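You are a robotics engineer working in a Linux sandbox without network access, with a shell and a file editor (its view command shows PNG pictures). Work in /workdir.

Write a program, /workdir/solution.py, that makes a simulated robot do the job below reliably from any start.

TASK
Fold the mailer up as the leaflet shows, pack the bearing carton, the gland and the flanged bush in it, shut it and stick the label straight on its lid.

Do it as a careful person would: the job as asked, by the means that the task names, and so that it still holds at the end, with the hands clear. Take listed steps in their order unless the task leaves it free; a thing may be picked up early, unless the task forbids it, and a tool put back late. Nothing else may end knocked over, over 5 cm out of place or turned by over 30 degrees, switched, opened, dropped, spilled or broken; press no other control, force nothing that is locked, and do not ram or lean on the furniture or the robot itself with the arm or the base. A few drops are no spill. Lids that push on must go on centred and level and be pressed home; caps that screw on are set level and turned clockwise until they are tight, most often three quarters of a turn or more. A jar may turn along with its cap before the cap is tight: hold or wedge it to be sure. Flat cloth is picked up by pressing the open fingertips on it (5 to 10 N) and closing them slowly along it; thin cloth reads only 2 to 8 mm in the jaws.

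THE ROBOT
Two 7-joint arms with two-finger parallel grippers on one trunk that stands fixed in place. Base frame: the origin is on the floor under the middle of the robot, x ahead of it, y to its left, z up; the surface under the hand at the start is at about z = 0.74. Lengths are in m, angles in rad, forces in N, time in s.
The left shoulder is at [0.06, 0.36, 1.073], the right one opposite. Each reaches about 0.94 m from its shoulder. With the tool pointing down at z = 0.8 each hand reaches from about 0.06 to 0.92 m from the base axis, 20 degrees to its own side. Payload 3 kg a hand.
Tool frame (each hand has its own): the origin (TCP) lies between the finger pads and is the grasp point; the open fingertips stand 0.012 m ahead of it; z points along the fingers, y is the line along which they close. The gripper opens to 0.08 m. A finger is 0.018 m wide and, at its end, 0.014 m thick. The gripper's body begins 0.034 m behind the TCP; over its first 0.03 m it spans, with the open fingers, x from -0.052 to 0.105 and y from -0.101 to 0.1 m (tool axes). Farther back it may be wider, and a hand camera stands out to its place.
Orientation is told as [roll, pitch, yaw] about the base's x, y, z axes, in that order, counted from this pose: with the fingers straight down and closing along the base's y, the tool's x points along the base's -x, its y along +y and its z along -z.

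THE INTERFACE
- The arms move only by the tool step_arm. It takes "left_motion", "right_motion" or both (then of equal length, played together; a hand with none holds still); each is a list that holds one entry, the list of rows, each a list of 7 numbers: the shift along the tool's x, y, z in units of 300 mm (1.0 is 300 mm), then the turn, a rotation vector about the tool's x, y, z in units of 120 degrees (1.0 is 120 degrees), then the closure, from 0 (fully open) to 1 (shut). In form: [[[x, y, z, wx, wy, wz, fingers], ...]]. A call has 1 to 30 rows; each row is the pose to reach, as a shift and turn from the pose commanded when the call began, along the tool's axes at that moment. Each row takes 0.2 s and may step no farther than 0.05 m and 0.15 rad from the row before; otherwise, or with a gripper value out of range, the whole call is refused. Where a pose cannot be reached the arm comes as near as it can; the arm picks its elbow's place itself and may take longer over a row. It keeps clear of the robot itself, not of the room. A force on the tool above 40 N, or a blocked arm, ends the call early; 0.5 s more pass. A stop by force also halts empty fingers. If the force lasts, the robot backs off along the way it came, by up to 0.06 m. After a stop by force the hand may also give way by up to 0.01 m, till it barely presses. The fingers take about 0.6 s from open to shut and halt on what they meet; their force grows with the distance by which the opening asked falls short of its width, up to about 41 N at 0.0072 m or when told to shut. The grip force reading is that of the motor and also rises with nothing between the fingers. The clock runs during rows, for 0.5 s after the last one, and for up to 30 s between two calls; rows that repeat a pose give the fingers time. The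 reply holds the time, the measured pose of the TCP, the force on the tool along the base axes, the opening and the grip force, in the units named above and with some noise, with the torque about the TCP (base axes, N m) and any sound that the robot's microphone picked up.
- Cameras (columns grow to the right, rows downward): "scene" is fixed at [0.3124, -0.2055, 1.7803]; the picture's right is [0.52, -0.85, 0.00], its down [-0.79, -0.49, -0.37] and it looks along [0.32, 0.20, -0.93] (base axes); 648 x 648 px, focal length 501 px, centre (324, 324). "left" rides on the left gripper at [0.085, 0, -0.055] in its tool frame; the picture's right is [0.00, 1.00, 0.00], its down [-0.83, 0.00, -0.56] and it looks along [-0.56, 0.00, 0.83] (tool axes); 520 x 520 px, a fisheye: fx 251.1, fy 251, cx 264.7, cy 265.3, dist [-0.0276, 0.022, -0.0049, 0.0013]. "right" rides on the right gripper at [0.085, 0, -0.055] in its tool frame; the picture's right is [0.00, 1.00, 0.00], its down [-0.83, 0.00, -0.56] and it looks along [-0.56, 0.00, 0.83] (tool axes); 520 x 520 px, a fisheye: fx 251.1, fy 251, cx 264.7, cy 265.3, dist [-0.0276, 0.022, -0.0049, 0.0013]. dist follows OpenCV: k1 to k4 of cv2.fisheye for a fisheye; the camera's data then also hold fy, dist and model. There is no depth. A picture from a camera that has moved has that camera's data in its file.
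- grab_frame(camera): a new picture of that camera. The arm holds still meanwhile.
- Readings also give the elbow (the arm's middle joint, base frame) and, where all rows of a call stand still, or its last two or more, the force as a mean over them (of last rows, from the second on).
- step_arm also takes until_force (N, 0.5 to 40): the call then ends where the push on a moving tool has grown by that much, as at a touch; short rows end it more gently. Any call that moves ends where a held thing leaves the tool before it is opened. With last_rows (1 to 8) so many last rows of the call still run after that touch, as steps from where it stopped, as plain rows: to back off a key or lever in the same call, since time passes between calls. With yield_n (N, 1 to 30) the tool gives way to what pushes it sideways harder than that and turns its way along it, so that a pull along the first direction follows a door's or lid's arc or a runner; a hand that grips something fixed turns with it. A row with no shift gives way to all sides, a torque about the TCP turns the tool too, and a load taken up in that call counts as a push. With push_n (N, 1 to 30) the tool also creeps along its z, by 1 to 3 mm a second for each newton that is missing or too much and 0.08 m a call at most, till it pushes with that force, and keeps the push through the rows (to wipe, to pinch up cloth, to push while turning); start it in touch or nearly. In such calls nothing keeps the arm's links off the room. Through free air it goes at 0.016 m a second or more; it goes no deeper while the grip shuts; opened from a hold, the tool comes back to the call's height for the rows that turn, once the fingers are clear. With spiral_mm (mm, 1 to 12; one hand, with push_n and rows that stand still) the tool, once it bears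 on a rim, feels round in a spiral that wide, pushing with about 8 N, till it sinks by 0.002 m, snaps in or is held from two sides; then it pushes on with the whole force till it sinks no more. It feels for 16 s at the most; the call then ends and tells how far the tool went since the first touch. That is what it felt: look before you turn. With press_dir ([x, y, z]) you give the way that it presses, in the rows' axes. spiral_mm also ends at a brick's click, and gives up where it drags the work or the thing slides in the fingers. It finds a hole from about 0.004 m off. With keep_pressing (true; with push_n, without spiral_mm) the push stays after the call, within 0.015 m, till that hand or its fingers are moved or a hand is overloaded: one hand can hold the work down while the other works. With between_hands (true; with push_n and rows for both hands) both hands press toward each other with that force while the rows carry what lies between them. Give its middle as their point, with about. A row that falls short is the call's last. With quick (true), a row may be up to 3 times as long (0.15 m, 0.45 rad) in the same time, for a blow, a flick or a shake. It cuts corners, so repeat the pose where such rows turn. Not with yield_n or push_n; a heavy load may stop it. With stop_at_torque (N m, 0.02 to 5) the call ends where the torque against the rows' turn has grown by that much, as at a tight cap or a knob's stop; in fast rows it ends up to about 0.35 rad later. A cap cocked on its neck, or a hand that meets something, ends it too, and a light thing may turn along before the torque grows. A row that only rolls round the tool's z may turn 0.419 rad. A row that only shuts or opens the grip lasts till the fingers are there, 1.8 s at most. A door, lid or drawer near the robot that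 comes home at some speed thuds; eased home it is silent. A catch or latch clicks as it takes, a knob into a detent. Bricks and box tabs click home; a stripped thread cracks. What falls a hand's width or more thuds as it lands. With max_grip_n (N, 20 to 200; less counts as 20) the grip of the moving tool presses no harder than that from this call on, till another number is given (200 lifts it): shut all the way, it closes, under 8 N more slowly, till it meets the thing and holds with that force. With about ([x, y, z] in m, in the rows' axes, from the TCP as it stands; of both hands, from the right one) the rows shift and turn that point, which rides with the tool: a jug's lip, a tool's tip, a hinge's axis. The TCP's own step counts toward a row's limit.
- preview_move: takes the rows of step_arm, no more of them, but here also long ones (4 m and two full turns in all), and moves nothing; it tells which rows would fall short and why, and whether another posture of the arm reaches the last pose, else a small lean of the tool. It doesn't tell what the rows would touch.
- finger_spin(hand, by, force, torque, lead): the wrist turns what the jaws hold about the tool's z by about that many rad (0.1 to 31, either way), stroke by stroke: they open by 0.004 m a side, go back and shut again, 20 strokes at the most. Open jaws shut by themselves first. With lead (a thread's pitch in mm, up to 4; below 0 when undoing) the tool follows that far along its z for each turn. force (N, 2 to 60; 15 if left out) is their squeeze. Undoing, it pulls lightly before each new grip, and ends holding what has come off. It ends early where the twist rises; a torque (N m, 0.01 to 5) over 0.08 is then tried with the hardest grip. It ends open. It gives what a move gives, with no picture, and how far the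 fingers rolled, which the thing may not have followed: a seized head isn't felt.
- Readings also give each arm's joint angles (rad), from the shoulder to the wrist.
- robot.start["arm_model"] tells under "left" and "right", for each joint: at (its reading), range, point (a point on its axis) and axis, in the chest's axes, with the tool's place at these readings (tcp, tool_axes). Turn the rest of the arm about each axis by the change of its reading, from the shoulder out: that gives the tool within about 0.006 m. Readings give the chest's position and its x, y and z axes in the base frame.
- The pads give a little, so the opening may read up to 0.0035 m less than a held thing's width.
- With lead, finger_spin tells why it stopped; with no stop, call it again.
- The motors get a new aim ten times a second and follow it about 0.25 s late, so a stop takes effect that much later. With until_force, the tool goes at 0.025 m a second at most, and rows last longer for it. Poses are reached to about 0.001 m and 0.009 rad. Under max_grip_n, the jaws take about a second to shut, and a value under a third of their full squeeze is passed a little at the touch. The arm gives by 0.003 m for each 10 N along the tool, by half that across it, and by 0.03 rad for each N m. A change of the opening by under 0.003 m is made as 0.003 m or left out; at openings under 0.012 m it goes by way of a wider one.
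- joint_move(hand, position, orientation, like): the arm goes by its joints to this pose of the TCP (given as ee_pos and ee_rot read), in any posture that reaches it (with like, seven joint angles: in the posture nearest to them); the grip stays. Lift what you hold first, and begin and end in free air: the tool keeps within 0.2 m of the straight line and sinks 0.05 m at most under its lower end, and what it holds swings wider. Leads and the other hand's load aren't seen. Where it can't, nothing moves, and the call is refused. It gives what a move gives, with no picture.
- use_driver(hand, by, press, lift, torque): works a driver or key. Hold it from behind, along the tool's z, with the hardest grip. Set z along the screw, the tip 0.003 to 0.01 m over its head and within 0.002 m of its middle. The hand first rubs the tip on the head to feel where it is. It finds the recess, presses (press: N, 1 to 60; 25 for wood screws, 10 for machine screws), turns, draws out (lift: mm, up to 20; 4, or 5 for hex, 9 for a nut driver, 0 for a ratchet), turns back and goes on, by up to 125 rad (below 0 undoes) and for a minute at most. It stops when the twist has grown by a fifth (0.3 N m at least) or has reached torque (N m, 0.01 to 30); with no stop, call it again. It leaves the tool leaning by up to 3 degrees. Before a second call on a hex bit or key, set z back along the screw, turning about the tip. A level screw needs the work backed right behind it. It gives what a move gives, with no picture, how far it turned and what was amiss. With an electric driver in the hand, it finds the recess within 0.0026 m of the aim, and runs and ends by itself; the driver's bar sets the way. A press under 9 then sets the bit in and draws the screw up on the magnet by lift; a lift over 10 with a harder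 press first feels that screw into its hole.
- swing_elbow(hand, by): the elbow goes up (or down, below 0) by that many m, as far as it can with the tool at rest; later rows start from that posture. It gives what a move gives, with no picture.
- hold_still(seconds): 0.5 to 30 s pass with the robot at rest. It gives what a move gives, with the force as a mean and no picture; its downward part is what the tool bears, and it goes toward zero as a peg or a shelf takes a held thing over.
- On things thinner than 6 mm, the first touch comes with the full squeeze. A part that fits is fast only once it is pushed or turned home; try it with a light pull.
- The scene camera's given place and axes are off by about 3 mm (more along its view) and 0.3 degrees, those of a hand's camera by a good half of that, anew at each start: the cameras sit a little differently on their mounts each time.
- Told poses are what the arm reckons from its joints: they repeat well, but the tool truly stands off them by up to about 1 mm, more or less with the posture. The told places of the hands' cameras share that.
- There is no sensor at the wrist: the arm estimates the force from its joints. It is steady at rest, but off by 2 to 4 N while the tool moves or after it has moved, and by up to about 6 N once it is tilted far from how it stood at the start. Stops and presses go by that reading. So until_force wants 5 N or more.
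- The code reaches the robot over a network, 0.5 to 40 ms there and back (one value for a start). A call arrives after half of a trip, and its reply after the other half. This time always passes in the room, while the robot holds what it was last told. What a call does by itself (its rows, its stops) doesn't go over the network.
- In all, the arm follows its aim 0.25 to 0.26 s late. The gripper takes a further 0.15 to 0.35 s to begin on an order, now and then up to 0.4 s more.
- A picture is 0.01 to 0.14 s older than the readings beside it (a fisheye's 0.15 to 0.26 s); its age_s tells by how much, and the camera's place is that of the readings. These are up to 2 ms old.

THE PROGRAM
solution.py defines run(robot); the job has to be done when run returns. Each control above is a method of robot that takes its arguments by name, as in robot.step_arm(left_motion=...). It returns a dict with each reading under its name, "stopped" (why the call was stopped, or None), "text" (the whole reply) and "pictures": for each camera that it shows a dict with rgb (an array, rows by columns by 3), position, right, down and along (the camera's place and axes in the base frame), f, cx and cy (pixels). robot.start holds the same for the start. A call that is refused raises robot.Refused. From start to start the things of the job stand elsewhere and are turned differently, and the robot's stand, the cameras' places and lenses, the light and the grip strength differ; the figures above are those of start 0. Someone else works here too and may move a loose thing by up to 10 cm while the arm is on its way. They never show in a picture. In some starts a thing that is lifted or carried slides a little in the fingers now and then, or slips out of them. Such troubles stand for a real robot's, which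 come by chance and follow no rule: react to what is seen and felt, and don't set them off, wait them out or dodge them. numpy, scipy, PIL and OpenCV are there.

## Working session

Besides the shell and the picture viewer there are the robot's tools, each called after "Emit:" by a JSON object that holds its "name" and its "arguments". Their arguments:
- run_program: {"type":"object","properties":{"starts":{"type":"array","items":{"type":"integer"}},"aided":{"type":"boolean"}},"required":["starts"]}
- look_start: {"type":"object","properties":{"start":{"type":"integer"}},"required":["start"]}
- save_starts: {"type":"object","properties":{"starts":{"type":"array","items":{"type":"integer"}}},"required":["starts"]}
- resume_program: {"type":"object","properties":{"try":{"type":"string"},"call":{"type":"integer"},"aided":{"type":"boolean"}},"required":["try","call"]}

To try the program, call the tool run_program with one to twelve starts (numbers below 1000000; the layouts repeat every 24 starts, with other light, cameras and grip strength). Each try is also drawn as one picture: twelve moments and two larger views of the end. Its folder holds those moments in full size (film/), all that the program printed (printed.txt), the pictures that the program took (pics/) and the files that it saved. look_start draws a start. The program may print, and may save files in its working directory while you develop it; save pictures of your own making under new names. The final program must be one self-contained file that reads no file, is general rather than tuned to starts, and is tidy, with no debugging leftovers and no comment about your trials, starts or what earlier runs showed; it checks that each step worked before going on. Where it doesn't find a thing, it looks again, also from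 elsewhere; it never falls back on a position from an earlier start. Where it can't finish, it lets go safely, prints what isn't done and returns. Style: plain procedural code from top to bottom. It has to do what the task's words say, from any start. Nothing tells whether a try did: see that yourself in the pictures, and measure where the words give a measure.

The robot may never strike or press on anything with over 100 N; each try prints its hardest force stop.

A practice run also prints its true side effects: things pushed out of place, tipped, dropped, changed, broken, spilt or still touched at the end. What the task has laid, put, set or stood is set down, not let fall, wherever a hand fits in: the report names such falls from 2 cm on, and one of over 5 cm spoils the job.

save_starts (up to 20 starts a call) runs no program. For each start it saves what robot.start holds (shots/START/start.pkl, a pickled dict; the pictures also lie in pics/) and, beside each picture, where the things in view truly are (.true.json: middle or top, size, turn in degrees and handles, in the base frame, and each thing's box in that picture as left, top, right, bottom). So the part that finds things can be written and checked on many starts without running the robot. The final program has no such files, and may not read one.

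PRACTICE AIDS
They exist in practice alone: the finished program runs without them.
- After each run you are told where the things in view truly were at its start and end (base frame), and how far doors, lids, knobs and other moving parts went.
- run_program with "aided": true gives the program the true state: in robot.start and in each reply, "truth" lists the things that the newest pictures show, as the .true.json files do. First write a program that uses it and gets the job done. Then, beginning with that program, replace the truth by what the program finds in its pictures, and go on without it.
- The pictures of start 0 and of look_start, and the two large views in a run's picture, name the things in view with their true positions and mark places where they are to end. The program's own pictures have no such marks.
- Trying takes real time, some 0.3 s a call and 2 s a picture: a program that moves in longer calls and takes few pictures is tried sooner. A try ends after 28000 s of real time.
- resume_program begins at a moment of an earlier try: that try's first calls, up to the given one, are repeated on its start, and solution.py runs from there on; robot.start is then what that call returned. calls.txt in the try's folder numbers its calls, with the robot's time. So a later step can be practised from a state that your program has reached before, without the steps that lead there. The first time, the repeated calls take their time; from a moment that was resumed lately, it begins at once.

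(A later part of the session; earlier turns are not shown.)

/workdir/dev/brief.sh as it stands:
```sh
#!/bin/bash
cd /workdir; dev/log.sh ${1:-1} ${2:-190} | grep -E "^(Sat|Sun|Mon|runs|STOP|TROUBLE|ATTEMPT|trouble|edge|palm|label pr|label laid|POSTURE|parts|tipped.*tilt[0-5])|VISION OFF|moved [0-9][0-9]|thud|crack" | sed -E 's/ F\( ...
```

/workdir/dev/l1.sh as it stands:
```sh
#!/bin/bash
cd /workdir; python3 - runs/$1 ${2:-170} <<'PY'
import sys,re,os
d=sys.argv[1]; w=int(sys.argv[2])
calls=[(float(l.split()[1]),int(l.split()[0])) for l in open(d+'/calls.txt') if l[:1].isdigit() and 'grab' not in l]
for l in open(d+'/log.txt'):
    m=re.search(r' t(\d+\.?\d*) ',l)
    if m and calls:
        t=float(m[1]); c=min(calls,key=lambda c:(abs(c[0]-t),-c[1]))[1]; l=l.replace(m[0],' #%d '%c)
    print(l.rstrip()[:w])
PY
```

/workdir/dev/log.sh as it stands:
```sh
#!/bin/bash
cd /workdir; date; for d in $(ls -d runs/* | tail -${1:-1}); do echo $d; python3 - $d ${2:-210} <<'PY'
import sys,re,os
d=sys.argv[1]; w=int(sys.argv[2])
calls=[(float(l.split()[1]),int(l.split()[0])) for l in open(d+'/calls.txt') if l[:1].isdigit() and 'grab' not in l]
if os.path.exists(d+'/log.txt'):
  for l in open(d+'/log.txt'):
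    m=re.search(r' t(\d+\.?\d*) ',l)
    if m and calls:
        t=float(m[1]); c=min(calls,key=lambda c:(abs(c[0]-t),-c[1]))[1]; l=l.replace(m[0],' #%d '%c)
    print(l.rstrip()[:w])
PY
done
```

View /workdir/runs/151_start132/film.png

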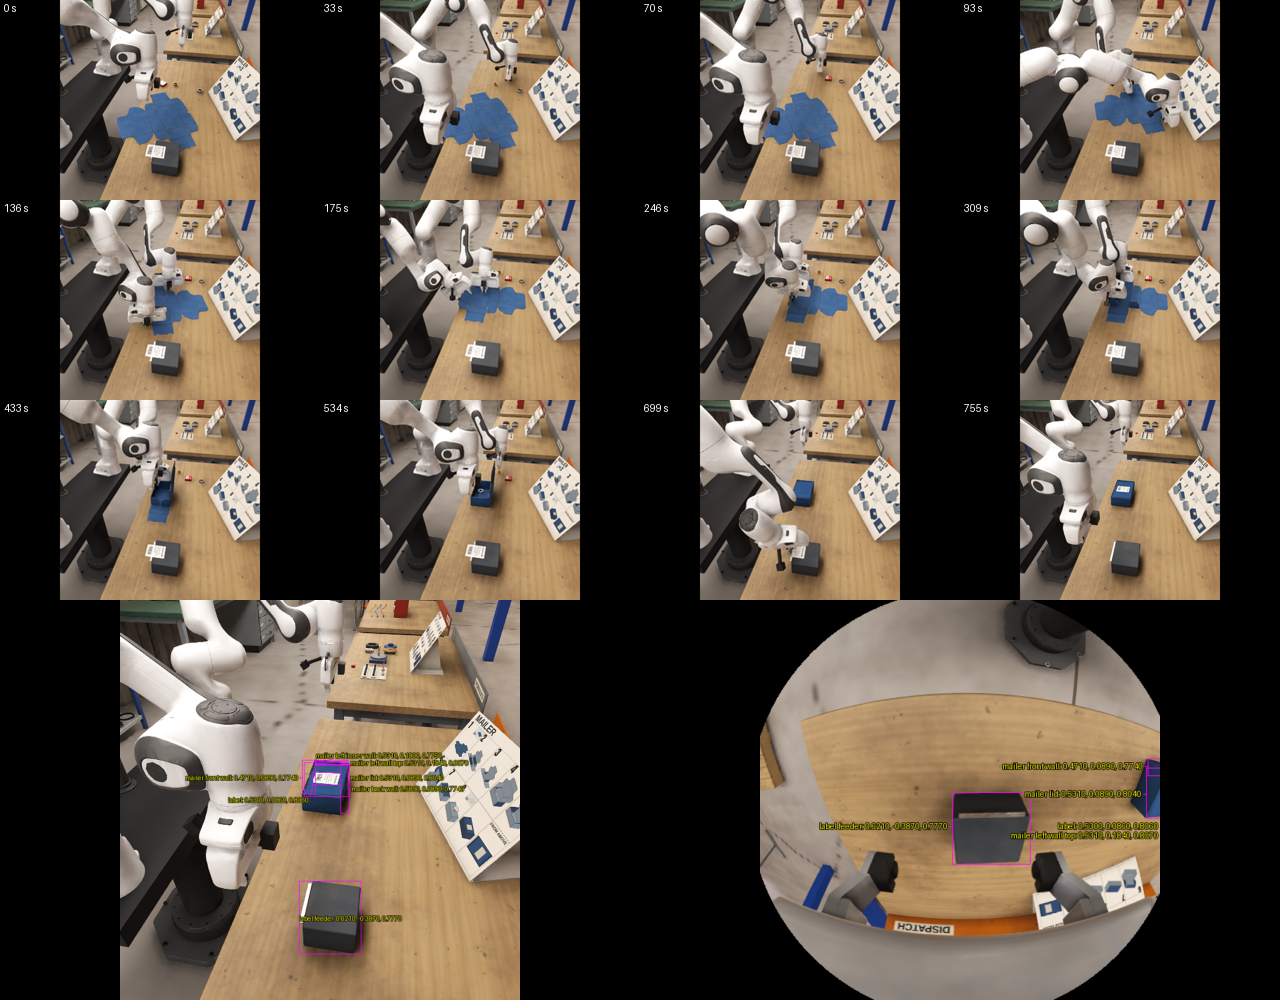

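```bash
cd /workdir && dev/brief.sh 4 150; dev/log.sh 4 150 | grep -E "^runs|box slid" | cut -c1-150
```

```text
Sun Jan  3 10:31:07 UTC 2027
runs/151_start105
edge 0.204 work [  0.46   0.22 -90.  ] from [ 3.4100e-01 -4.5000e-02 -7.5911e+01]
STOP out of reach ['r as the arm can: row 4 (row 4: joint 5, 6 at its end (1 is at the shoulder); short by 0.03 m and 0.07 rad)'] [[-0.513, 0.169, 0.7
STOP out of reach ['r as the arm can: row 2 (row 2: joint 5, 6 at its end (1 is at the shoulder); short by 0.029 m and 0.07 rad)'] [[-0.522, 0.168, 0.
STOP out of reach ['r as the arm can: row 1 (row 1: joint 5, 6 at its end (1 is at the shoulder); short by 0.029 m and 0.017 rad)'] [[-0.571, 0.157, 0
POSTURE left
palm [89.6 90.8 88.6 tabX 90.9 z 0.5] fw 85.3 bw 89.4 #187
palm [89.6 89.0 90.4 tabX 90.9 z 0.7] fw 88.5 bw 90.6 #231
STOP stopped in row 5 (left hand): the held thing left the tool
v43 r #384 fit 1 err(3.9 -1.5 -0.3) moved 1.4 lw=95/91 rw=95/103 VISION OFF
label laid #391 g44.1 ([7.1, -0.2, 67.0], -0.7, 2, [0.805, 0.809]) 91.2
v44 r #401 fit 1 err(6.3 0.1 -0.3) moved 10.1 low=83/? row=96/90 lid=85/92 lw=95/91 rw=95/103 VISION OFF
label pressed #405 g79.8 ([7.1, -0.2, 66.0], -0.8, 2, [0.804, 0.808]) 91.5
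parts [('b', 0, -4, 11, 0), ('g', -51, -26, 11, 0), ('f', 49, -24, 12, 0)]
runs/151_start119
edge 0.252 work [  0.475   0.09  -90.   ] from [  0.43   -0.171 -67.496]
STOP stopped in row 8 (left hand): the held thing left the tool
STOP stopped in row 10 (right hand): limit at 40 N (the readin [] [[-0.094, 0.518, 0.328, 2.407, -0.609, 0.293, 0.787
palm [89.6 89.6 89.7 tabX 90.8 z 0.6] fw 86.7 bw 89.4 #217
palm [89.6 87.7 91.6 tabX 90.8 z 0.8] fw 88.5 bw 90.6 #261
STOP stopped in row 5 (left hand): the held thing left the tool
v45 lr #391 fit 1/8/87 err(-0.1 0.4 0.1) moved 10.4 lw=95/91 rw=95/103
label laid #422 g43.9 ([0.2, 0.1, 67.0], -0.3, 2, [0.805, 0.809]) 91.1
label pressed #436 g80.1 ([0.2, -0.1, 66.0], -0.5, 2, [0.804, 0.808]) 91.5
parts [('b', 1, -9, 11, 0), ('g', -49, -34, 11, 0), ('f', 51, -29, 12, 0)]
runs/151_start132
edge 0.402 work [  0.52   0.09 -90.  ] from [ 5.98000e-01 -8.80000e-02  1.18375e+02]
palm [89.6 89.5 89.9 tabX 90.9 z 0.6] fw 86.5 bw 89.4 #215
palm [89.6 89.2 90.2 tabX 90.9 z 0.6] fw 88.5 bw 90.6 #259
STOP stopped in row 3 (left hand): the held thing left the tool
label laid #418 g43.7 ([2.7, -1.3, 67.0], -0.7, 2, [0.805, 0.808]) 91.2
v48 r #428 fit 3 err(-0.9 -3.2 -0.1) moved 7.2 lid=87/92 lw=95/90 rw=95/103 VISION OFF
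label pressed #432 g79.5 ([3.0, -0.5, 66.0], -0.9, 2, [0.805, 0.808]) 91.5
parts [('b', 1, -4, 11, 0), ('g', -50, -24, 11, 0), ('f', 51, -24, 12, 0)]
runs/151_start73
edge 0.302 work [  0.48   0.09 -90.  ] from [ 0.579 -0.236 -8.145]
palm [89.6 89.2 90.2 tabX 90.9 z 0.6] fw 86.3 bw 88.9 #186
palm [89.6 89.2 90.2 tabX 90.9 z 0.6] fw 88.5 bw 89.4 #230
STOP stopped in row 3 (left hand): the held thing left the tool
label laid #415 g43.9 ([0.0, 1.6, 67.0], -0.2, 2, [0.805, 0.808]) 91.2
label pressed #429 g80.0 ([-0.2, 1.4, 66.0], 0.8, 2, [0.804, 0.808]) 91.5
parts [('b', 0, -6, 11, 0), ('g', -51, -28, 11, 0), ('f', 51, -28, 12, 0)]
runs/151_start105
runs/151_start119
runs/151_start132
runs/151_start73
```

```bash
cd /workdir && for r in 151_start132 151_start73; do dev/l1.sh $r 150 | awk '/^palm/{n++} n>=2' | sed -E 's/ F\([-0-9 ]*\) g/ g/g' | head -48; done
```

```text
palm [89.6 89.2 90.2 tabX 90.9 z 0.6] fw 88.5 bw 90.6 #259 L(-75.1 -60.2 46.4) g2.8 R(96.0 -4.3 37.3) g23.5 M(-0.2 0.2 0.1) tilt1 
off #260 L(-75.2 -60.0 46.4) g2.8 R(95.7 -4.5 117.8) g23.5 M(-0.3 0.2 0.1) tilt1
v29 r #262 fit 5 err(-0.5 0.6 0.2) moved 0.4
== STAGE done, 3 left #265 M(0.4 -0.4 -0.0)
v30 r #273 fit 1 err(1.0 -0.5 0.5) moved 1.2
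v31 gland 1.06 [ 0.783  0.32  -3.264] err(0.7 0.2 -0) tilt 0
gripped gland #280 L(-231.8 257.3 17.4) g35.8 M(-0.9 0.6 -0.6)
v32 r #282 fit 1 err(1.0 -0.6 0.5) moved 2.7
v33 r #286 fit 2 err(0.8 -0.4 0.1) moved 1.6
down #289 L(-45.4 -22.1 27.0) g35.8 R(240.3 -24.4 231.7) g79.8 M(-0.9 0.4 -0.2)
parts [('b', -253, 157, 8, 0), ('g', -48, -22, 11, 0), ('f', -334, 77, 9, 0)]
v34 r #294 fit 1 err(0.7 -0.5 0.4) moved 1.2
v35 flanged bush 1.22 [0.603 0.42  0.   ] err(-0.3 0.4 0) tilt 0
gripped flanged bush #301 L(-333.9 77.9 18.1) g27.4 M(-0.7 0.3 -0.3)
v36 r #303 fit 1 err(0.6 -0.6 0.2) moved 1.6
v37 r #307 fit 2 err(0.7 -0.6 0.2) moved 1.6
down #310 L(47.7 -22.0 27.5) g27.4 R(240.5 -23.9 231.8) g79.8 M(-0.6 0.8 -0.3)
parts [('b', -253, 157, 8, 0), ('g', -48, -22, 11, 0), ('f', 52, -21, 12, 0)]
v38 r #315 fit 1 err(0.8 -0.8 0.6) moved 2.3
v39 bearing carton 0.90 [ 0.684  0.34  87.79 ] err(0.5 -0.4 -0) tilt 0
gripped bearing carton #322 L(-251.8 158.0 17.7) g49.8 M(-0.7 0.3 -0.3)
v40 r #324 fit 1 err(0.8 -0.4 0.3) moved 1.5
v41 r #328 fit 2 err(0.7 -0.6 0.2) moved 2.0
down #331 L(0.6 -2.4 35.9) g49.8 R(239.8 -25.1 231.9) g79.8 M(-0.8 0.6 -0.3)
parts [('b', 1, -3, 11, 0), ('g', -48, -22, 11, 0), ('f', 52, -21, 12, 0)]
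== STAGE done, 2 left #333 M(-0.7 0.4 -0.1)
v42 r #336 fit 1 err(0.9 -0.7 0.6) moved 2.3
v43 r #351 fit 5 err(-0.0 -0.5 0.0) moved 1.4
taken #357 L(-76.5 -61.0 51.9) g2.8 R(180.7 -24.2 231.9) g79.8 M(-0.6 -0.7 0.4)
behind #359 L(-76.6 -61.1 51.9) g2.8 R(142.1 110.1 132.6) g39.8 M(-0.2 -1.6 -0.2)
90 #360 L(-77.2 -61.2 51.8) g2.8 R(103.8 48.6 132.1) g39.8 M(-1.2 -1.3 0.4) tilt1
in #361 L(-76.9 -61.1 51.8) g2.8 R(76.6 48.9 133.0) g40.0 M(-1.7 -0.1 0.9)
squeezed #362 L(-76.9 -61.3 51.8) g2.8 R(77.3 57.9 133.7) g5.0 M(-1.0 -1.1 0.3)
behind #366 L(-142.3 109.1 132.1) g40.0 R(76.8 58.5 133.6) g4.8 M(-3.6 2.4 -1.7)
90 #367 L(-103.5 48.1 132.6) g40.0 R(77.1 58.6 133.5) g4.8 M(-2.8 1.7 -1.6)
in #368 L(-76.1 48.5 132.8) g40.3 R(77.3 58.8 133.5) g4.8 M(-3.0 2.7 -1.6)
squeezed #369 L(-77.6 57.3 132.7) g5.3 R(76.9 57.8 133.5) g5.0 M(-1.3 -0.3 0.6)
opened #370 L(-76.7 48.1 132.4) g40.3 R(76.9 58.4 133.3) g4.8 M(-3.1 2.7 -1.0)
rest #371 L(-144.2 48.2 133.2) g40.3 R(77.0 58.3 133.3) g4.8 M(-3.3 2.7 -1.0)
behind #372 L(0.7 133.1 228.4) g76.2 R(77.2 58.5 133.3) g4.5 M(-3.4 2.7 -1.6)
70 #373 L(-0.1 59.3 188.0) g75.9 R(76.0 56.0 133.0) g5.0 M(-3.5 2.2 -0.6)
110 #374 L(0.4 56.9 159.4) g76.7 R(76.1 57.9 133.2) g4.8 M(-3.6 2.5 -0.9)
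straddled #375 L(0.5 48.4 162.8) g54.3 R(76.8 56.9 133.3) g4.5 M(-3.9 3.4 -1.9)
opened #376 L(0.3 46.4 162.2) g53.8 R(76.9 49.0 132.7) g40.0 M(-3.8 3.4 -1.8)
rest #377 L(0.3 46.2 161.9) g53.8 R(143.3 49.3 132.6) g39.8 M(-3.8 3.4 -1.8)
lid 32 #378 L(0.3 -1.4 141.5) g53.5 R(143.6 49.4 132.6) g39.8 M(-4.4 2.6 -1.4)
lid 50 #379 L(-0.0 -22.0 117.9) g53.8 R(143.6 49.4 132.6) g39.8 M(-4.2 2.7 -1.0)
lid 64 #380 L(-0.4 -32.3 98.4) g53.5 R(143.7 49.4 132.6) g39.8 M(-4.2 3.8 -0.5)
palm [89.6 89.2 90.2 tabX 90.9 z 0.6] fw 88.5 bw 89.4 #230 L(-76.1 -59.8 45.8) g2.9 R(95.1 -5.7 37.8) g24.4 M(-1.1 0.3 0.1)
off #231 L(-75.8 -60.0 45.8) g2.9 R(95.1 -5.0 118.2) g24.4 M(-1.0 0.3 0.1)
v25 r #233 fit 3 err(1.0 0.5 0.1) moved 1.7
== STAGE done, 3 left #236 M(-0.9 -0.1 0.1)
v26 r #244 fit 1 err(1.3 -1.0 0.4) moved 2.0
v27 gland 1.11 [ 0.661  0.32  -3.492] err(0.3 -0.4 1) tilt 0
gripped gland #251 L(-234.2 176.8 17.7) g35.6 M(-1.2 0.5 -0.1)
v28 r #253 fit 1 err(1.0 -0.3 0.2) moved 1.6
STOP stopped in row 3 (left hand): the held thing left the tool; the commanded pose is now the  [] [[-0.04, 0.48, 0.091, 2.169, -0.08, 0.497, 0.063], 
v29 r #259 fit 1 err(0.9 -0.5 -0.1) moved 1.3
v30 gland 0.17 [  0.67    0.575 -20.534] err(6.1 258.1 -21) tilt 0
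v31 gland 1.03 [0.663 0.317 1.029] err(-0.8 -0.0 1) tilt 0
v32 r #272 fit 1 err(1.1 -0.9 0.4) moved 2.0
v33 gland 1.08 [0.665 0.317 0.022] err(0.7 0.2 0) tilt 0
gripped gland #279 L(-231.3 181.1 19.0) g35.7 M(-1.0 0.4 -0.1)
v34 r #281 fit 1 err(1.1 -0.4 0.1) moved 1.4
v35 r #285 fit 2 err(1.0 -0.7 -0.2) moved 1.5
down #288 L(-46.4 -21.6 26.5) g35.7 R(239.6 -25.1 232.0) g80.0 M(-1.1 0.6 -0.0)
parts [('b', -334, 95, 8, 0), ('g', -49, -24, 11, 0), ('f', -353, -85, 9, 0)]
v36 r #293 fit 1 err(1.1 -0.5 0.2) moved 1.2
v37 flanged bush 1.30 [0.4   0.441 0.   ] err(-0.5 0.5 0) tilt 0
gripped flanged bush #300 L(-354.3 -83.0 19.7) g26.9 M(-1.3 0.4 -0.2)
v38 r #302 fit 1 err(1.3 -0.4 0.2) moved 1.8
v39 r #306 fit 2 err(1.2 -0.5 -0.2) moved 1.6
down #309 L(46.9 -21.8 29.4) g26.8 R(239.5 -25.0 232.0) g80.0 M(-1.3 0.5 -0.1)
parts [('b', -334, 95, 8, 0), ('g', -49, -24, 11, 0), ('f', 52, -22, 12, 0)]
v40 r #314 fit 1 err(1.1 -0.5 0.2) moved 1.5
v41 bearing carton 0.89 [0.583 0.42  6.65 ] err(1.8 -0.3 1) tilt 0
gripped bearing carton #321 L(-334.2 98.9 19.2) g49.7 M(-1.2 0.4 -0.2)
v42 r #323 fit 1 err(1.2 -0.5 0.1) moved 1.7
v43 r #327 fit 2 err(1.2 -0.4 -0.1) moved 1.5
down #330 L(-0.3 -1.9 36.0) g49.7 R(239.8 -24.5 231.8) g80.0 M(-1.1 0.6 -0.1)
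parts [('b', 0, -5, 11, 0), ('g', -49, -24, 11, 0), ('f', 52, -22, 12, 0)]
== STAGE done, 2 left #332 M(-1.1 0.4 0.1)
v44 r #335 fit 1 err(1.4 -0.8 0.5) moved 2.1
v45 r #350 fit 3 err(0.9 -0.9 -0.1) moved 1.7
taken #356 L(-76.5 -60.4 51.6) g2.9 R(180.6 -23.6 232.2) g80.0 M(-1.0 -0.8 0.2)
behind #358 L(-76.4 -60.6 51.5) g2.9 R(143.0 109.7 132.6) g40.0 M(-0.6 -1.5 -0.2)
90 #359 L(-77.3 -60.8 51.6) g2.9 R(104.5 49.5 133.0) g39.9 M(-1.8 -1.4 0.3) tilt1
in #360 L(-77.0 -60.4 51.6) g3.0 R(77.0 49.7 133.0) g40.0 M(-2.4 0.2 0.9)
squeezed #361 L(-76.9 -60.7 51.6) g2.9 R(77.3 58.4 133.4) g5.2 M(-1.6 -0.8 0.2)
behind #365 L(-142.6 109.1 132.9) g39.9 R(77.3 58.7 133.3) g4.7 M(-4.3 3.2 -2.2)
90 #366 L(-103.9 48.6 132.5) g39.9 R(77.3 58.6 133.3) g4.9 M(-3.6 2.1 -1.5)
in #367 L(-76.9 48.6 132.7) g40.0 R(77.7 59.0 133.3) g4.7 M(-3.6 4.0 -1.9)
squeezed #368 L(-77.2 58.1 132.8) g5.9 R(77.3 57.8 133.5) g5.1 M(-1.9 0.1 0.2)
opened #369 L(-76.5 48.7 132.6) g39.9 R(77.5 58.7 133.3) g4.8 M(-3.9 3.1 -1.5)
rest #370 L(-144.7 48.3 132.9) g39.8 R(77.5 58.7 133.3) g4.7 M(-3.9 3.1 -1.7)
behind #371 L(1.1 132.6 227.8) g75.7 R(77.5 58.7 133.3) g4.7 M(-4.5 3.7 -2.3)
```

Emit:
{"name": "run_program", "arguments": {"starts": [167,144,146,147,148,149,150,151,152,154,155,157], "aided": true}}

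```text
start 167: the program ran to its end; ended at 706 s after 403 calls; force stops 0; side effects: none; picture: runs/152_start167/film.png
truly, at the start (base frame, m): mailer middle [0.43, -0.171, 0.741], turned -68.0 degrees; bearing carton middle [0.467, 0.119, 0.748], turned 156.0 degrees; mailer inside top [0.433, -0.17, 0.743], turned -68.0 degrees; gland middle [0.359, 0.158, 0.748], turned -62.0 degrees; flanged bush middle [0.305, 0.226, 0.749], turned -11.0 degrees; label middle [0.497, -0.522, 0.815], turned -87.0 degrees; mailer left back ear middle [0.467, -0.025, 0.741], turned to 0.0 degrees (shut 90.0, open 0.0); mailer left lid wing middle [0.555, 0.001, 0.741], turned to 0.0 degrees (shut 90.0, open 0.0); mailer right outer wall middle [0.48, -0.292, 0.741], turned to -0.0 degrees (shut 90.0, open 0.0); mailer left inner wall middle [0.352, 0.015, 0.741], turned to 0.0 degrees (shut 90.0, open 0.0); mailer left wall top middle [0.366, -0.017, 0.741], turned to 0.0 degrees (shut 90.0, open 0.0); mailer right front ear middle [0.393, -0.318, 0.741], turned to -0.0 degrees (shut 90.0, open 0.0); mailer right wall top middle [0.493, -0.325, 0.741], turned to 0.0 degrees (shut 90.0, open 0.0); mailer left outer wall middle [0.379, -0.05, 0.741], turned to -0.0 degrees (shut 90.0, open 0.0); mailer right inner wall middle [0.507, -0.358, 0.741], turned to 0.0 degrees (shut 90.0, open 0.0); mailer front wall middle [0.345, -0.206, 0.741], turned to 0.0 degrees (shut 90.0, open 0.0)
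truly, at the end (base frame, m): mailer middle [0.479, 0.095, 0.741], turned -90.0 degrees; label middle [0.481, 0.092, 0.806], turned -91.0 degrees; label feeder middle [0.539, -0.519, 0.777], turned -87.0 degrees; mailer left wall top middle [0.479, 0.19, 0.807], turned to 89.3 degrees (shut 90.0, open 0.0); mailer left outer wall middle [0.479, 0.193, 0.774], turned to 89.6 degrees (shut 90.0, open 0.0); mailer left inner wall middle [0.479, 0.186, 0.775], turned to 90.0 degrees (shut 90.0, open 0.0); mailer left lid wing middle [0.48, 0.182, 0.78], turned to 90.6 degrees (shut 90.0, open 0.0); mailer lid middle [0.479, 0.095, 0.804], turned to 91.5 degrees (shut 90.0, open 0.0); mailer back wall middle [0.537, 0.094, 0.774], turned to 90.8 degrees (shut 90.0, open 0.0); mailer front wall middle [0.419, 0.095, 0.774], turned to 89.4 degrees (shut 90.0, open 0.0); mailer tuck flap middle [0.422, 0.095, 0.773], turned to 88.1 degrees (shut 90.0, open 0.0)
truly, parts that move: mailer left back ear turns from 90 (shut) to 0 (open) degrees: 0 at the start, 0 to 172 on the way, 89.5 at the end; mailer left lid wing turns from 90 (shut) to 0 (open) degrees: 0 at the start, 0 to 172 on the way, 90.6 at the end; mailer right outer wall turns from 90 (shut) to 0 (open) degrees: -0 at the start, -0.1 to 90.4 on the way, 89.6 at the end; mailer left inner wall turns from 90 (shut) to 0 (open) degrees: 0 at the start, 0 to 109.6 on the way, 90 at the end; mailer left wall top turns from 90 (shut) to 0 (open) degrees: 0 at the start, 0 to 99.1 on the way, 89.3 at the end; mailer right front ear turns from 90 (shut) to 0 (open) degrees: -0 at the start, -16.1 to 172 on the way, 89.5 at the end; mailer right wall top turns from 90 (shut) to 0 (open) degrees: 0 at the start, 0 to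 98.7 on the way, 89.1 at the end; mailer left outer wall turns from 90 (shut) to 0 (open) degrees: -0 at the start, -0 to 90.4 on the way, 89.6 at the end
The mailer is folded, packed, shut and labelled.

start 144: the program ran to its end; ended at 701 s after 400 calls; force stops 1, the hardest at 40 N; side effects: none; picture: runs/152_start144/film.png
truly, at the start (base frame, m): mailer middle [0.538, -0.005, 0.741], turned -115.0 degrees; bearing carton middle [0.711, 0.175, 0.748], turned 6.0 degrees; mailer inside top [0.542, -0.007, 0.743], turned -115.0 degrees; gland middle [0.427, 0.275, 0.748], turned -87.0 degrees; flanged bush middle [0.621, 0.316, 0.749], turned 151.0 degrees; label middle [0.665, -0.417, 0.815], turned -54.0 degrees; mailer left front ear middle [0.508, 0.143, 0.741], turned to -0.0 degrees (shut 90.0, open 0.0); mailer right back ear middle [0.569, -0.153, 0.741], turned to 0.0 degrees (shut 90.0, open 0.0); mailer left inner wall middle [0.624, 0.178, 0.741], turned to 0.0 degrees (shut 90.0, open 0.0); mailer right lid wing middle [0.657, -0.183, 0.741], turned to 0.0 degrees (shut 90.0, open 0.0); mailer left wall top middle [0.609, 0.146, 0.741], turned to 0.0 degrees (shut 90.0, open 0.0); mailer right outer wall middle [0.483, -0.124, 0.741], turned to -0.0 degrees (shut 90.0, open 0.0); mailer right wall top middle [0.468, -0.157, 0.741], turned to 0.0 degrees (shut 90.0, open 0.0); mailer left outer wall middle [0.594, 0.114, 0.741], turned to -0.0 degrees (shut 90.0, open 0.0); mailer back wall middle [0.622, -0.044, 0.741], turned to -0.0 degrees (shut 90.0, open 0.0); mailer right inner wall middle [0.453, -0.189, 0.741], turned to 0.0 degrees (shut 90.0, open 0.0)
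truly, at the end (base frame, m): mailer middle [0.485, 0.087, 0.741], turned -88.0 degrees; label middle [0.485, 0.084, 0.806], turned -88.0 degrees; mailer left wall top middle [0.483, 0.182, 0.807], turned to 87.1 degrees (shut 90.0, open 0.0); label feeder middle [0.7, -0.392, 0.777], turned -54.0 degrees; mailer left outer wall middle [0.483, 0.185, 0.774], turned to 89.6 degrees (shut 90.0, open 0.0); mailer left inner wall middle [0.483, 0.178, 0.775], turned to 92.3 degrees (shut 90.0, open 0.0); mailer left lid wing middle [0.484, 0.174, 0.78], turned to 90.6 degrees (shut 90.0, open 0.0); mailer lid middle [0.486, 0.087, 0.804], turned to 91.5 degrees (shut 90.0, open 0.0); mailer back wall middle [0.544, 0.089, 0.774], turned to 90.8 degrees (shut 90.0, open 0.0); mailer front wall middle [0.426, 0.085, 0.774], turned to 89.3 degrees (shut 90.0, open 0.0); mailer tuck flap middle [0.429, 0.085, 0.773], turned to 88.1 degrees (shut 90.0, open 0.0)
truly, parts that move: mailer left front ear turns from 90 (shut) to 0 (open) degrees: -0 at the start, -2.1 to 171.5 on the way, 89.5 at the end; mailer right back ear turns from 90 (shut) to 0 (open) degrees: 0 at the start, 0 to 172 on the way, 89.5 at the end; mailer left inner wall turns from 90 (shut) to 0 (open) degrees: 0 at the start, 0 to 111.1 on the way, 92.3 at the end; mailer right lid wing turns from 90 (shut) to 0 (open) degrees: 0 at the start, 0 to 172 on the way, 103.2 at the end; mailer left wall top turns from 90 (shut) to 0 (open) degrees: 0 at the start, 0 to 98.1 on the way, 87.1 at the end; mailer right outer wall turns from 90 (shut) to 0 (open) degrees: -0 at the start, -0 to 90.4 on the way, 89.6 at the end; mailer right wall top turns from 90 (shut) to 0 (open) degrees: 0 at the start, 0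 to 98.1 on the way, 88 at the end; mailer left outer wall turns from 90 (shut) to 0 (open) degrees: -0 at the start, -0 to 90.4 on the way, 89.6 at the end
The mailer is folded, packed, shut and labelled.

start 146: the program ran to its end; ended at 712 s after 403 calls; force stops 0; side effects: none; picture: runs/152_start146/film.png
truly, at the start (base frame, m): mailer middle [0.526, 0.071, 0.741], turned -106.0 degrees; bearing carton middle [0.702, 0.279, 0.748], turned 161.0 degrees; mailer inside top [0.53, 0.07, 0.743], turned -106.0 degrees; gland middle [0.41, 0.23, 0.748], turned 16.0 degrees; flanged bush middle [0.549, 0.328, 0.749], turned 136.0 degrees; label middle [0.701, -0.293, 0.815], turned -100.0 degrees; mailer left inner wall middle [0.583, 0.265, 0.741], turned to 0.0 degrees (shut 90.0, open 0.0); mailer left wall top middle [0.573, 0.231, 0.741], turned to 0.0 degrees (shut 90.0, open 0.0); mailer left outer wall middle [0.563, 0.197, 0.741], turned to -0.0 degrees (shut 90.0, open 0.0); mailer left front ear middle [0.474, 0.213, 0.741], turned to -0.0 degrees (shut 90.0, open 0.0); mailer left back ear middle [0.647, 0.162, 0.741], turned to 0.0 degrees (shut 90.0, open 0.0); mailer right lid wing middle [0.669, -0.087, 0.741], turned to 0.0 degrees (shut 90.0, open 0.0); mailer right back ear middle [0.578, -0.07, 0.741], turned to 0.0 degrees (shut 90.0, open 0.0); label feeder middle [0.743, -0.301, 0.777], turned -100.0 degrees; mailer right inner wall middle [0.469, -0.123, 0.741], turned to 0.0 degrees (shut 90.0, open 0.0); mailer right wall top middle [0.479, -0.089, 0.741], turned to 0.0 degrees (shut 90.0, open 0.0)
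truly, at the end (base frame, m): label middle [0.491, 0.089, 0.806], turned -91.0 degrees; mailer left wall top middle [0.492, 0.188, 0.807], turned to 88.5 degrees (shut 90.0, open 0.0); mailer left outer wall middle [0.492, 0.191, 0.774], turned to 89.6 degrees (shut 90.0, open 0.0); mailer left inner wall middle [0.492, 0.184, 0.775], turned to 90.8 degrees (shut 90.0, open 0.0); mailer left lid wing middle [0.493, 0.179, 0.78], turned to 90.2 degrees (shut 90.0, open 0.0); label feeder middle [0.743, -0.301, 0.777], turned -100.0 degrees; mailer lid middle [0.491, 0.092, 0.804], turned to 91.5 degrees (shut 90.0, open 0.0); mailer front wall middle [0.431, 0.093, 0.774], turned to 89.3 degrees (shut 90.0, open 0.0); mailer tuck flap middle [0.434, 0.093, 0.773], turned to 88.1 degrees (shut 90.0, open 0.0); mailer back wall middle [0.549, 0.091, 0.774], turned to 90.8 degrees (shut 90.0, open 0.0)
truly, parts that move: mailer left inner wall turns from 90 (shut) to 0 (open) degrees: 0 at the start, 0 to 109.5 on the way, 90.8 at the end; mailer left wall top turns from 90 (shut) to 0 (open) degrees: 0 at the start, 0 to 98.4 on the way, 88.5 at the end; mailer left outer wall turns from 90 (shut) to 0 (open) degrees: -0 at the start, -0 to 90.4 on the way, 89.6 at the end; mailer left front ear turns from 90 (shut) to 0 (open) degrees: -0 at the start, -5 to 167.5 on the way, 89.5 at the end; mailer left back ear turns from 90 (shut) to 0 (open) degrees: 0 at the start, 0 to 172 on the way, 89.5 at the end; mailer right lid wing turns from 90 (shut) to 0 (open) degrees: 0 at the start, 0 to 172 on the way, 103.2 at the end; mailer right back ear turns from 90 (shut) to 0 (open) degrees: 0 at the start, 0 to 172 on the way, 89.5 at the end; mailer right inner wall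 turns from 90 (shut) to 0 (open) degrees: 0 at the start, 0 to 108.8 on the way, 91.2 at the end
The mailer is folded, packed, shut and labelled.

start 147: the program ran to its end; ended at 719 s after 413 calls; force stops 0; side effects: none; picture: runs/152_start147/film.png
truly, at the start (base frame, m): mailer middle [0.42, -0.025, 0.741], turned -78.0 degrees; bearing carton middle [0.372, 0.286, 0.748], turned 179.0 degrees; mailer inside top [0.424, -0.024, 0.743], turned -78.0 degrees; gland middle [0.671, 0.185, 0.748], turned 23.0 degrees; flanged bush middle [0.461, 0.268, 0.749], turned -13.0 degrees; label middle [0.624, -0.402, 0.815], turned -85.0 degrees; mailer left lid wing middle [0.575, 0.122, 0.741], turned to 0.0 degrees (shut 90.0, open 0.0); mailer right back ear middle [0.534, -0.125, 0.741], turned to 0.0 degrees (shut 90.0, open 0.0); mailer right lid wing middle [0.622, -0.096, 0.741], turned to 0.0 degrees (shut 90.0, open 0.0); mailer left back ear middle [0.483, 0.112, 0.741], turned to 0.0 degrees (shut 90.0, open 0.0); mailer right wall top middle [0.455, -0.188, 0.741], turned to 0.0 degrees (shut 90.0, open 0.0); mailer right outer wall middle [0.448, -0.153, 0.741], turned to -0.0 degrees (shut 90.0, open 0.0); mailer right inner wall middle [0.463, -0.223, 0.741], turned to 0.0 degrees (shut 90.0, open 0.0); mailer back wall middle [0.51, -0.006, 0.741], turned to -0.0 degrees (shut 90.0, open 0.0); mailer left inner wall middle [0.378, 0.173, 0.741], turned to 0.0 degrees (shut 90.0, open 0.0); mailer lid middle [0.598, 0.013, 0.741], turned to -0.0 degrees (shut 90.0, open 0.0)
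truly, at the end (base frame, m): mailer middle [0.479, 0.093, 0.741], turned -91.0 degrees; label middle [0.477, 0.088, 0.806], turned -93.0 degrees; label feeder middle [0.667, -0.399, 0.777], turned -85.0 degrees; mailer left wall top middle [0.481, 0.188, 0.807], turned to 88.6 degrees (shut 90.0, open 0.0); mailer left outer wall middle [0.481, 0.191, 0.774], turned to 89.6 degrees (shut 90.0, open 0.0); mailer left inner wall middle [0.481, 0.184, 0.775], turned to 90.8 degrees (shut 90.0, open 0.0); mailer left lid wing middle [0.482, 0.18, 0.78], turned to 90.4 degrees (shut 90.0, open 0.0); mailer lid middle [0.48, 0.093, 0.804], turned to 91.5 degrees (shut 90.0, open 0.0); mailer front wall middle [0.42, 0.094, 0.774], turned to 89.4 degrees (shut 90.0, open 0.0); mailer tuck flap middle [0.423, 0.094, 0.773], turned to 88.1 degrees (shut 90.0, open 0.0); mailer back wall middle [0.538, 0.092, 0.774], turned to 90.8 degrees (shut 90.0, open 0.0)
truly, parts that move: mailer left lid wing turns from 90 (shut) to 0 (open) degrees: 0 at the start, 0 to 172 on the way, 90.4 at the end; mailer right back ear turns from 90 (shut) to 0 (open) degrees: 0 at the start, 0 to 172 on the way, 89.5 at the end; mailer right lid wing turns from 90 (shut) to 0 (open) degrees: 0 at the start, 0 to 172 on the way, 103.2 at the end; mailer left back ear turns from 90 (shut) to 0 (open) degrees: 0 at the start, 0 to 172 on the way, 89.5 at the end; mailer right wall top turns from 90 (shut) to 0 (open) degrees: 0 at the start, 0 to 99.1 on the way, 88.9 at the end; mailer right outer wall turns from 90 (shut) to 0 (open) degrees: -0 at the start, -0.4 to 90.4 on the way, 89.6 at the end; mailer right inner wall turns from 90 (shut) to 0 (open) degrees: 0 at the start, 0 to 109.5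 on the way, 90.5 at the end; mailer back wall turns from 90 (shut) to 0 (open) degrees: -0 at the start, -0.1 to 91.2 on the way, 90.8 at the end
The mailer is folded, packed, shut and labelled.

start 148: the program ran to its end; ended at 732 s after 422 calls; force stops 1, the hardest at 40 N; side effects: none; picture: runs/152_start148/film.png
truly, at the start (base frame, m): mailer middle [0.451, -0.084, 0.741], turned -91.0 degrees; bearing carton middle [0.571, 0.138, 0.748], turned 106.0 degrees; mailer inside top [0.455, -0.084, 0.743], turned -91.0 degrees; gland middle [0.397, 0.25, 0.748], turned 152.0 degrees; flanged bush middle [0.311, 0.153, 0.749], turned 173.0 degrees; label middle [0.534, -0.365, 0.815], turned -95.0 degrees; label feeder middle [0.576, -0.369, 0.777], turned -95.0 degrees; mailer right wall top middle [0.447, -0.25, 0.741], turned to 0.0 degrees (shut 90.0, open 0.0); mailer right inner wall middle [0.447, -0.286, 0.741], turned to 0.0 degrees (shut 90.0, open 0.0); mailer right back ear middle [0.539, -0.207, 0.741], turned to 0.0 degrees (shut 90.0, open 0.0); mailer right outer wall middle [0.448, -0.215, 0.741], turned to -0.0 degrees (shut 90.0, open 0.0); mailer left inner wall middle [0.456, 0.118, 0.741], turned to 0.0 degrees (shut 90.0, open 0.0); mailer left wall top middle [0.455, 0.083, 0.741], turned to 0.0 degrees (shut 90.0, open 0.0); mailer right lid wing middle [0.631, -0.199, 0.741], turned to 0.0 degrees (shut 90.0, open 0.0); mailer left outer wall middle [0.454, 0.047, 0.741], turned to -0.0 degrees (shut 90.0, open 0.0); mailer left back ear middle [0.544, 0.036, 0.741], turned to 0.0 degrees (shut 90.0, open 0.0)
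truly, at the end (base frame, m): mailer middle [0.47, 0.089, 0.741], turned -91.0 degrees; label middle [0.473, 0.088, 0.806], turned -90.0 degrees; label feeder middle [0.576, -0.369, 0.777], turned -95.0 degrees; mailer left wall top middle [0.471, 0.185, 0.807], turned to 88.8 degrees (shut 90.0, open 0.0); mailer left outer wall middle [0.471, 0.188, 0.774], turned to 89.6 degrees (shut 90.0, open 0.0); mailer left inner wall middle [0.471, 0.181, 0.775], turned to 90.6 degrees (shut 90.0, open 0.0); mailer left lid wing middle [0.472, 0.176, 0.78], turned to 91.8 degrees (shut 90.0, open 0.0); mailer lid middle [0.471, 0.089, 0.804], turned to 91.5 degrees (shut 90.0, open 0.0); mailer back wall middle [0.529, 0.089, 0.774], turned to 90.8 degrees (shut 90.0, open 0.0); mailer tuck flap middle [0.414, 0.09, 0.773], turned to 88.1 degrees (shut 90.0, open 0.0); mailer front wall middle [0.411, 0.09, 0.774], turned to 89.4 degrees (shut 90.0, open 0.0)
truly, parts that move: mailer right wall top turns from 90 (shut) to 0 (open) degrees: 0 at the start, 0 to 99 on the way, 89.3 at the end; mailer right inner wall turns from 90 (shut) to 0 (open) degrees: 0 at the start, 0 to 110.4 on the way, 90.1 at the end; mailer right back ear turns from 90 (shut) to 0 (open) degrees: 0 at the start, 0 to 172 on the way, 89.5 at the end; mailer right outer wall turns from 90 (shut) to 0 (open) degrees: -0 at the start, -0.5 to 90.4 on the way, 89.6 at the end; mailer left inner wall turns from 90 (shut) to 0 (open) degrees: 0 at the start, 0 to 108.8 on the way, 90.6 at the end; mailer left wall top turns from 90 (shut) to 0 (open) degrees: 0 at the start, 0 to 98.3 on the way, 88.8 at the end; mailer right lid wing turns from 90 (shut) to 0 (open) degrees: 0 at the start, 0 to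 172 on the way, 103.2 at the end; mailer left outer wall turns from 90 (shut) to 0 (open) degrees: -0 at the start, -0 to 90.4 on the way, 89.6 at the end
Backing off, as a move was stopped: stopped in row 1 (right hand): the force on the tool passed its limit at 40 N (the readings are from after the stop); the commanded pose is now the measured one.
The mailer is folded, packed, shut and labelled.

start 149: the program ran to its end; ended at 785 s after 457 calls; force stops 0; side effects: none; picture: runs/152_start149/film.png
truly, at the start (base frame, m): mailer middle [0.602, -0.041, 0.742], turned 98.0 degrees; bearing carton middle [0.725, 0.402, 0.748], turned 92.0 degrees; mailer inside top [0.598, -0.042, 0.743], turned 98.0 degrees; gland middle [0.616, 0.238, 0.748], turned -158.0 degrees; flanged bush middle [0.48, 0.274, 0.749], turned -9.0 degrees; label middle [0.556, -0.374, 0.815], turned -63.0 degrees; mailer left back ear middle [0.53, -0.174, 0.742], turned to 0.0 degrees (shut 90.0, open 0.0); mailer left outer wall middle [0.62, -0.171, 0.742], turned to 0.1 degrees (shut 90.0, open 0.0); mailer left wall top middle [0.625, -0.206, 0.742], turned to -0.0 degrees (shut 90.0, open 0.0); mailer left inner wall middle [0.63, -0.241, 0.742], turned to -0.0 degrees (shut 90.0, open 0.0); label feeder middle [0.595, -0.355, 0.777], turned -63.0 degrees; mailer left lid wing middle [0.437, -0.177, 0.742], turned to 0.0 degrees (shut 90.0, open 0.0); mailer back wall middle [0.511, -0.054, 0.742], turned to -0.0 degrees (shut 90.0, open 0.0); mailer left front ear middle [0.708, -0.149, 0.742], turned to 0.0 degrees (shut 90.0, open 0.0); mailer right inner wall middle [0.574, 0.159, 0.742], turned to 0.0 degrees (shut 90.0, open 0.0); mailer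 lid middle [0.422, -0.067, 0.742], turned to -0.0 degrees (shut 90.0, open 0.0)
truly, at the end (base frame, m): label middle [0.52, 0.104, 0.806], turned -90.0 degrees; label feeder middle [0.595, -0.355, 0.777], turned -63.0 degrees; mailer left wall top middle [0.521, 0.201, 0.807], turned to 88.3 degrees (shut 90.0, open 0.0); mailer left outer wall middle [0.521, 0.205, 0.774], turned to 89.6 degrees (shut 90.0, open 0.0); mailer left inner wall middle [0.521, 0.198, 0.775], turned to 91.0 degrees (shut 90.0, open 0.0); mailer left lid wing middle [0.522, 0.193, 0.78], turned to 91.3 degrees (shut 90.0, open 0.0); mailer lid middle [0.522, 0.106, 0.804], turned to 91.5 degrees (shut 90.0, open 0.0); mailer front wall middle [0.462, 0.106, 0.774], turned to 89.4 degrees (shut 90.0, open 0.0); mailer tuck flap middle [0.465, 0.106, 0.773], turned to 88.1 degrees (shut 90.0, open 0.0); mailer back wall middle [0.579, 0.106, 0.774], turned to 90.8 degrees (shut 90.0, open 0.0)
truly, parts that move: mailer left back ear turns from 90 (shut) to 0 (open) degrees: 0 at the start, 0 to 172 on the way, 89.5 at the end; mailer left outer wall turns from 90 (shut) to 0 (open) degrees: 0.1 at the start, 0 to 90.4 on the way, 89.6 at the end; mailer left wall top turns from 90 (shut) to 0 (open) degrees: -0 at the start, -0 to 98.2 on the way, 88.3 at the end; mailer left inner wall turns from 90 (shut) to 0 (open) degrees: -0 at the start, -0 to 111.1 on the way, 91 at the end; mailer left lid wing turns from 90 (shut) to 0 (open) degrees: 0 at the start, 0 to 172 on the way, 91.3 at the end; mailer back wall turns from 90 (shut) to 0 (open) degrees: -0 at the start, -0.1 to 91.2 on the way, 90.8 at the end; mailer left front ear turns from 90 (shut) to 0 (open) degrees: 0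 at the start, -1.1 to 167.6 on the way, 89.5 at the end; mailer right inner wall turns from 90 (shut) to 0 (open) degrees: 0 at the start, 0 to 107.7 on the way, 90.4 at the end
The mailer is folded, packed, shut and labelled.

start 150: the program ran to its end; ended at 723 s after 420 calls; force stops 0; side effects: none; picture: runs/152_start150/film.png
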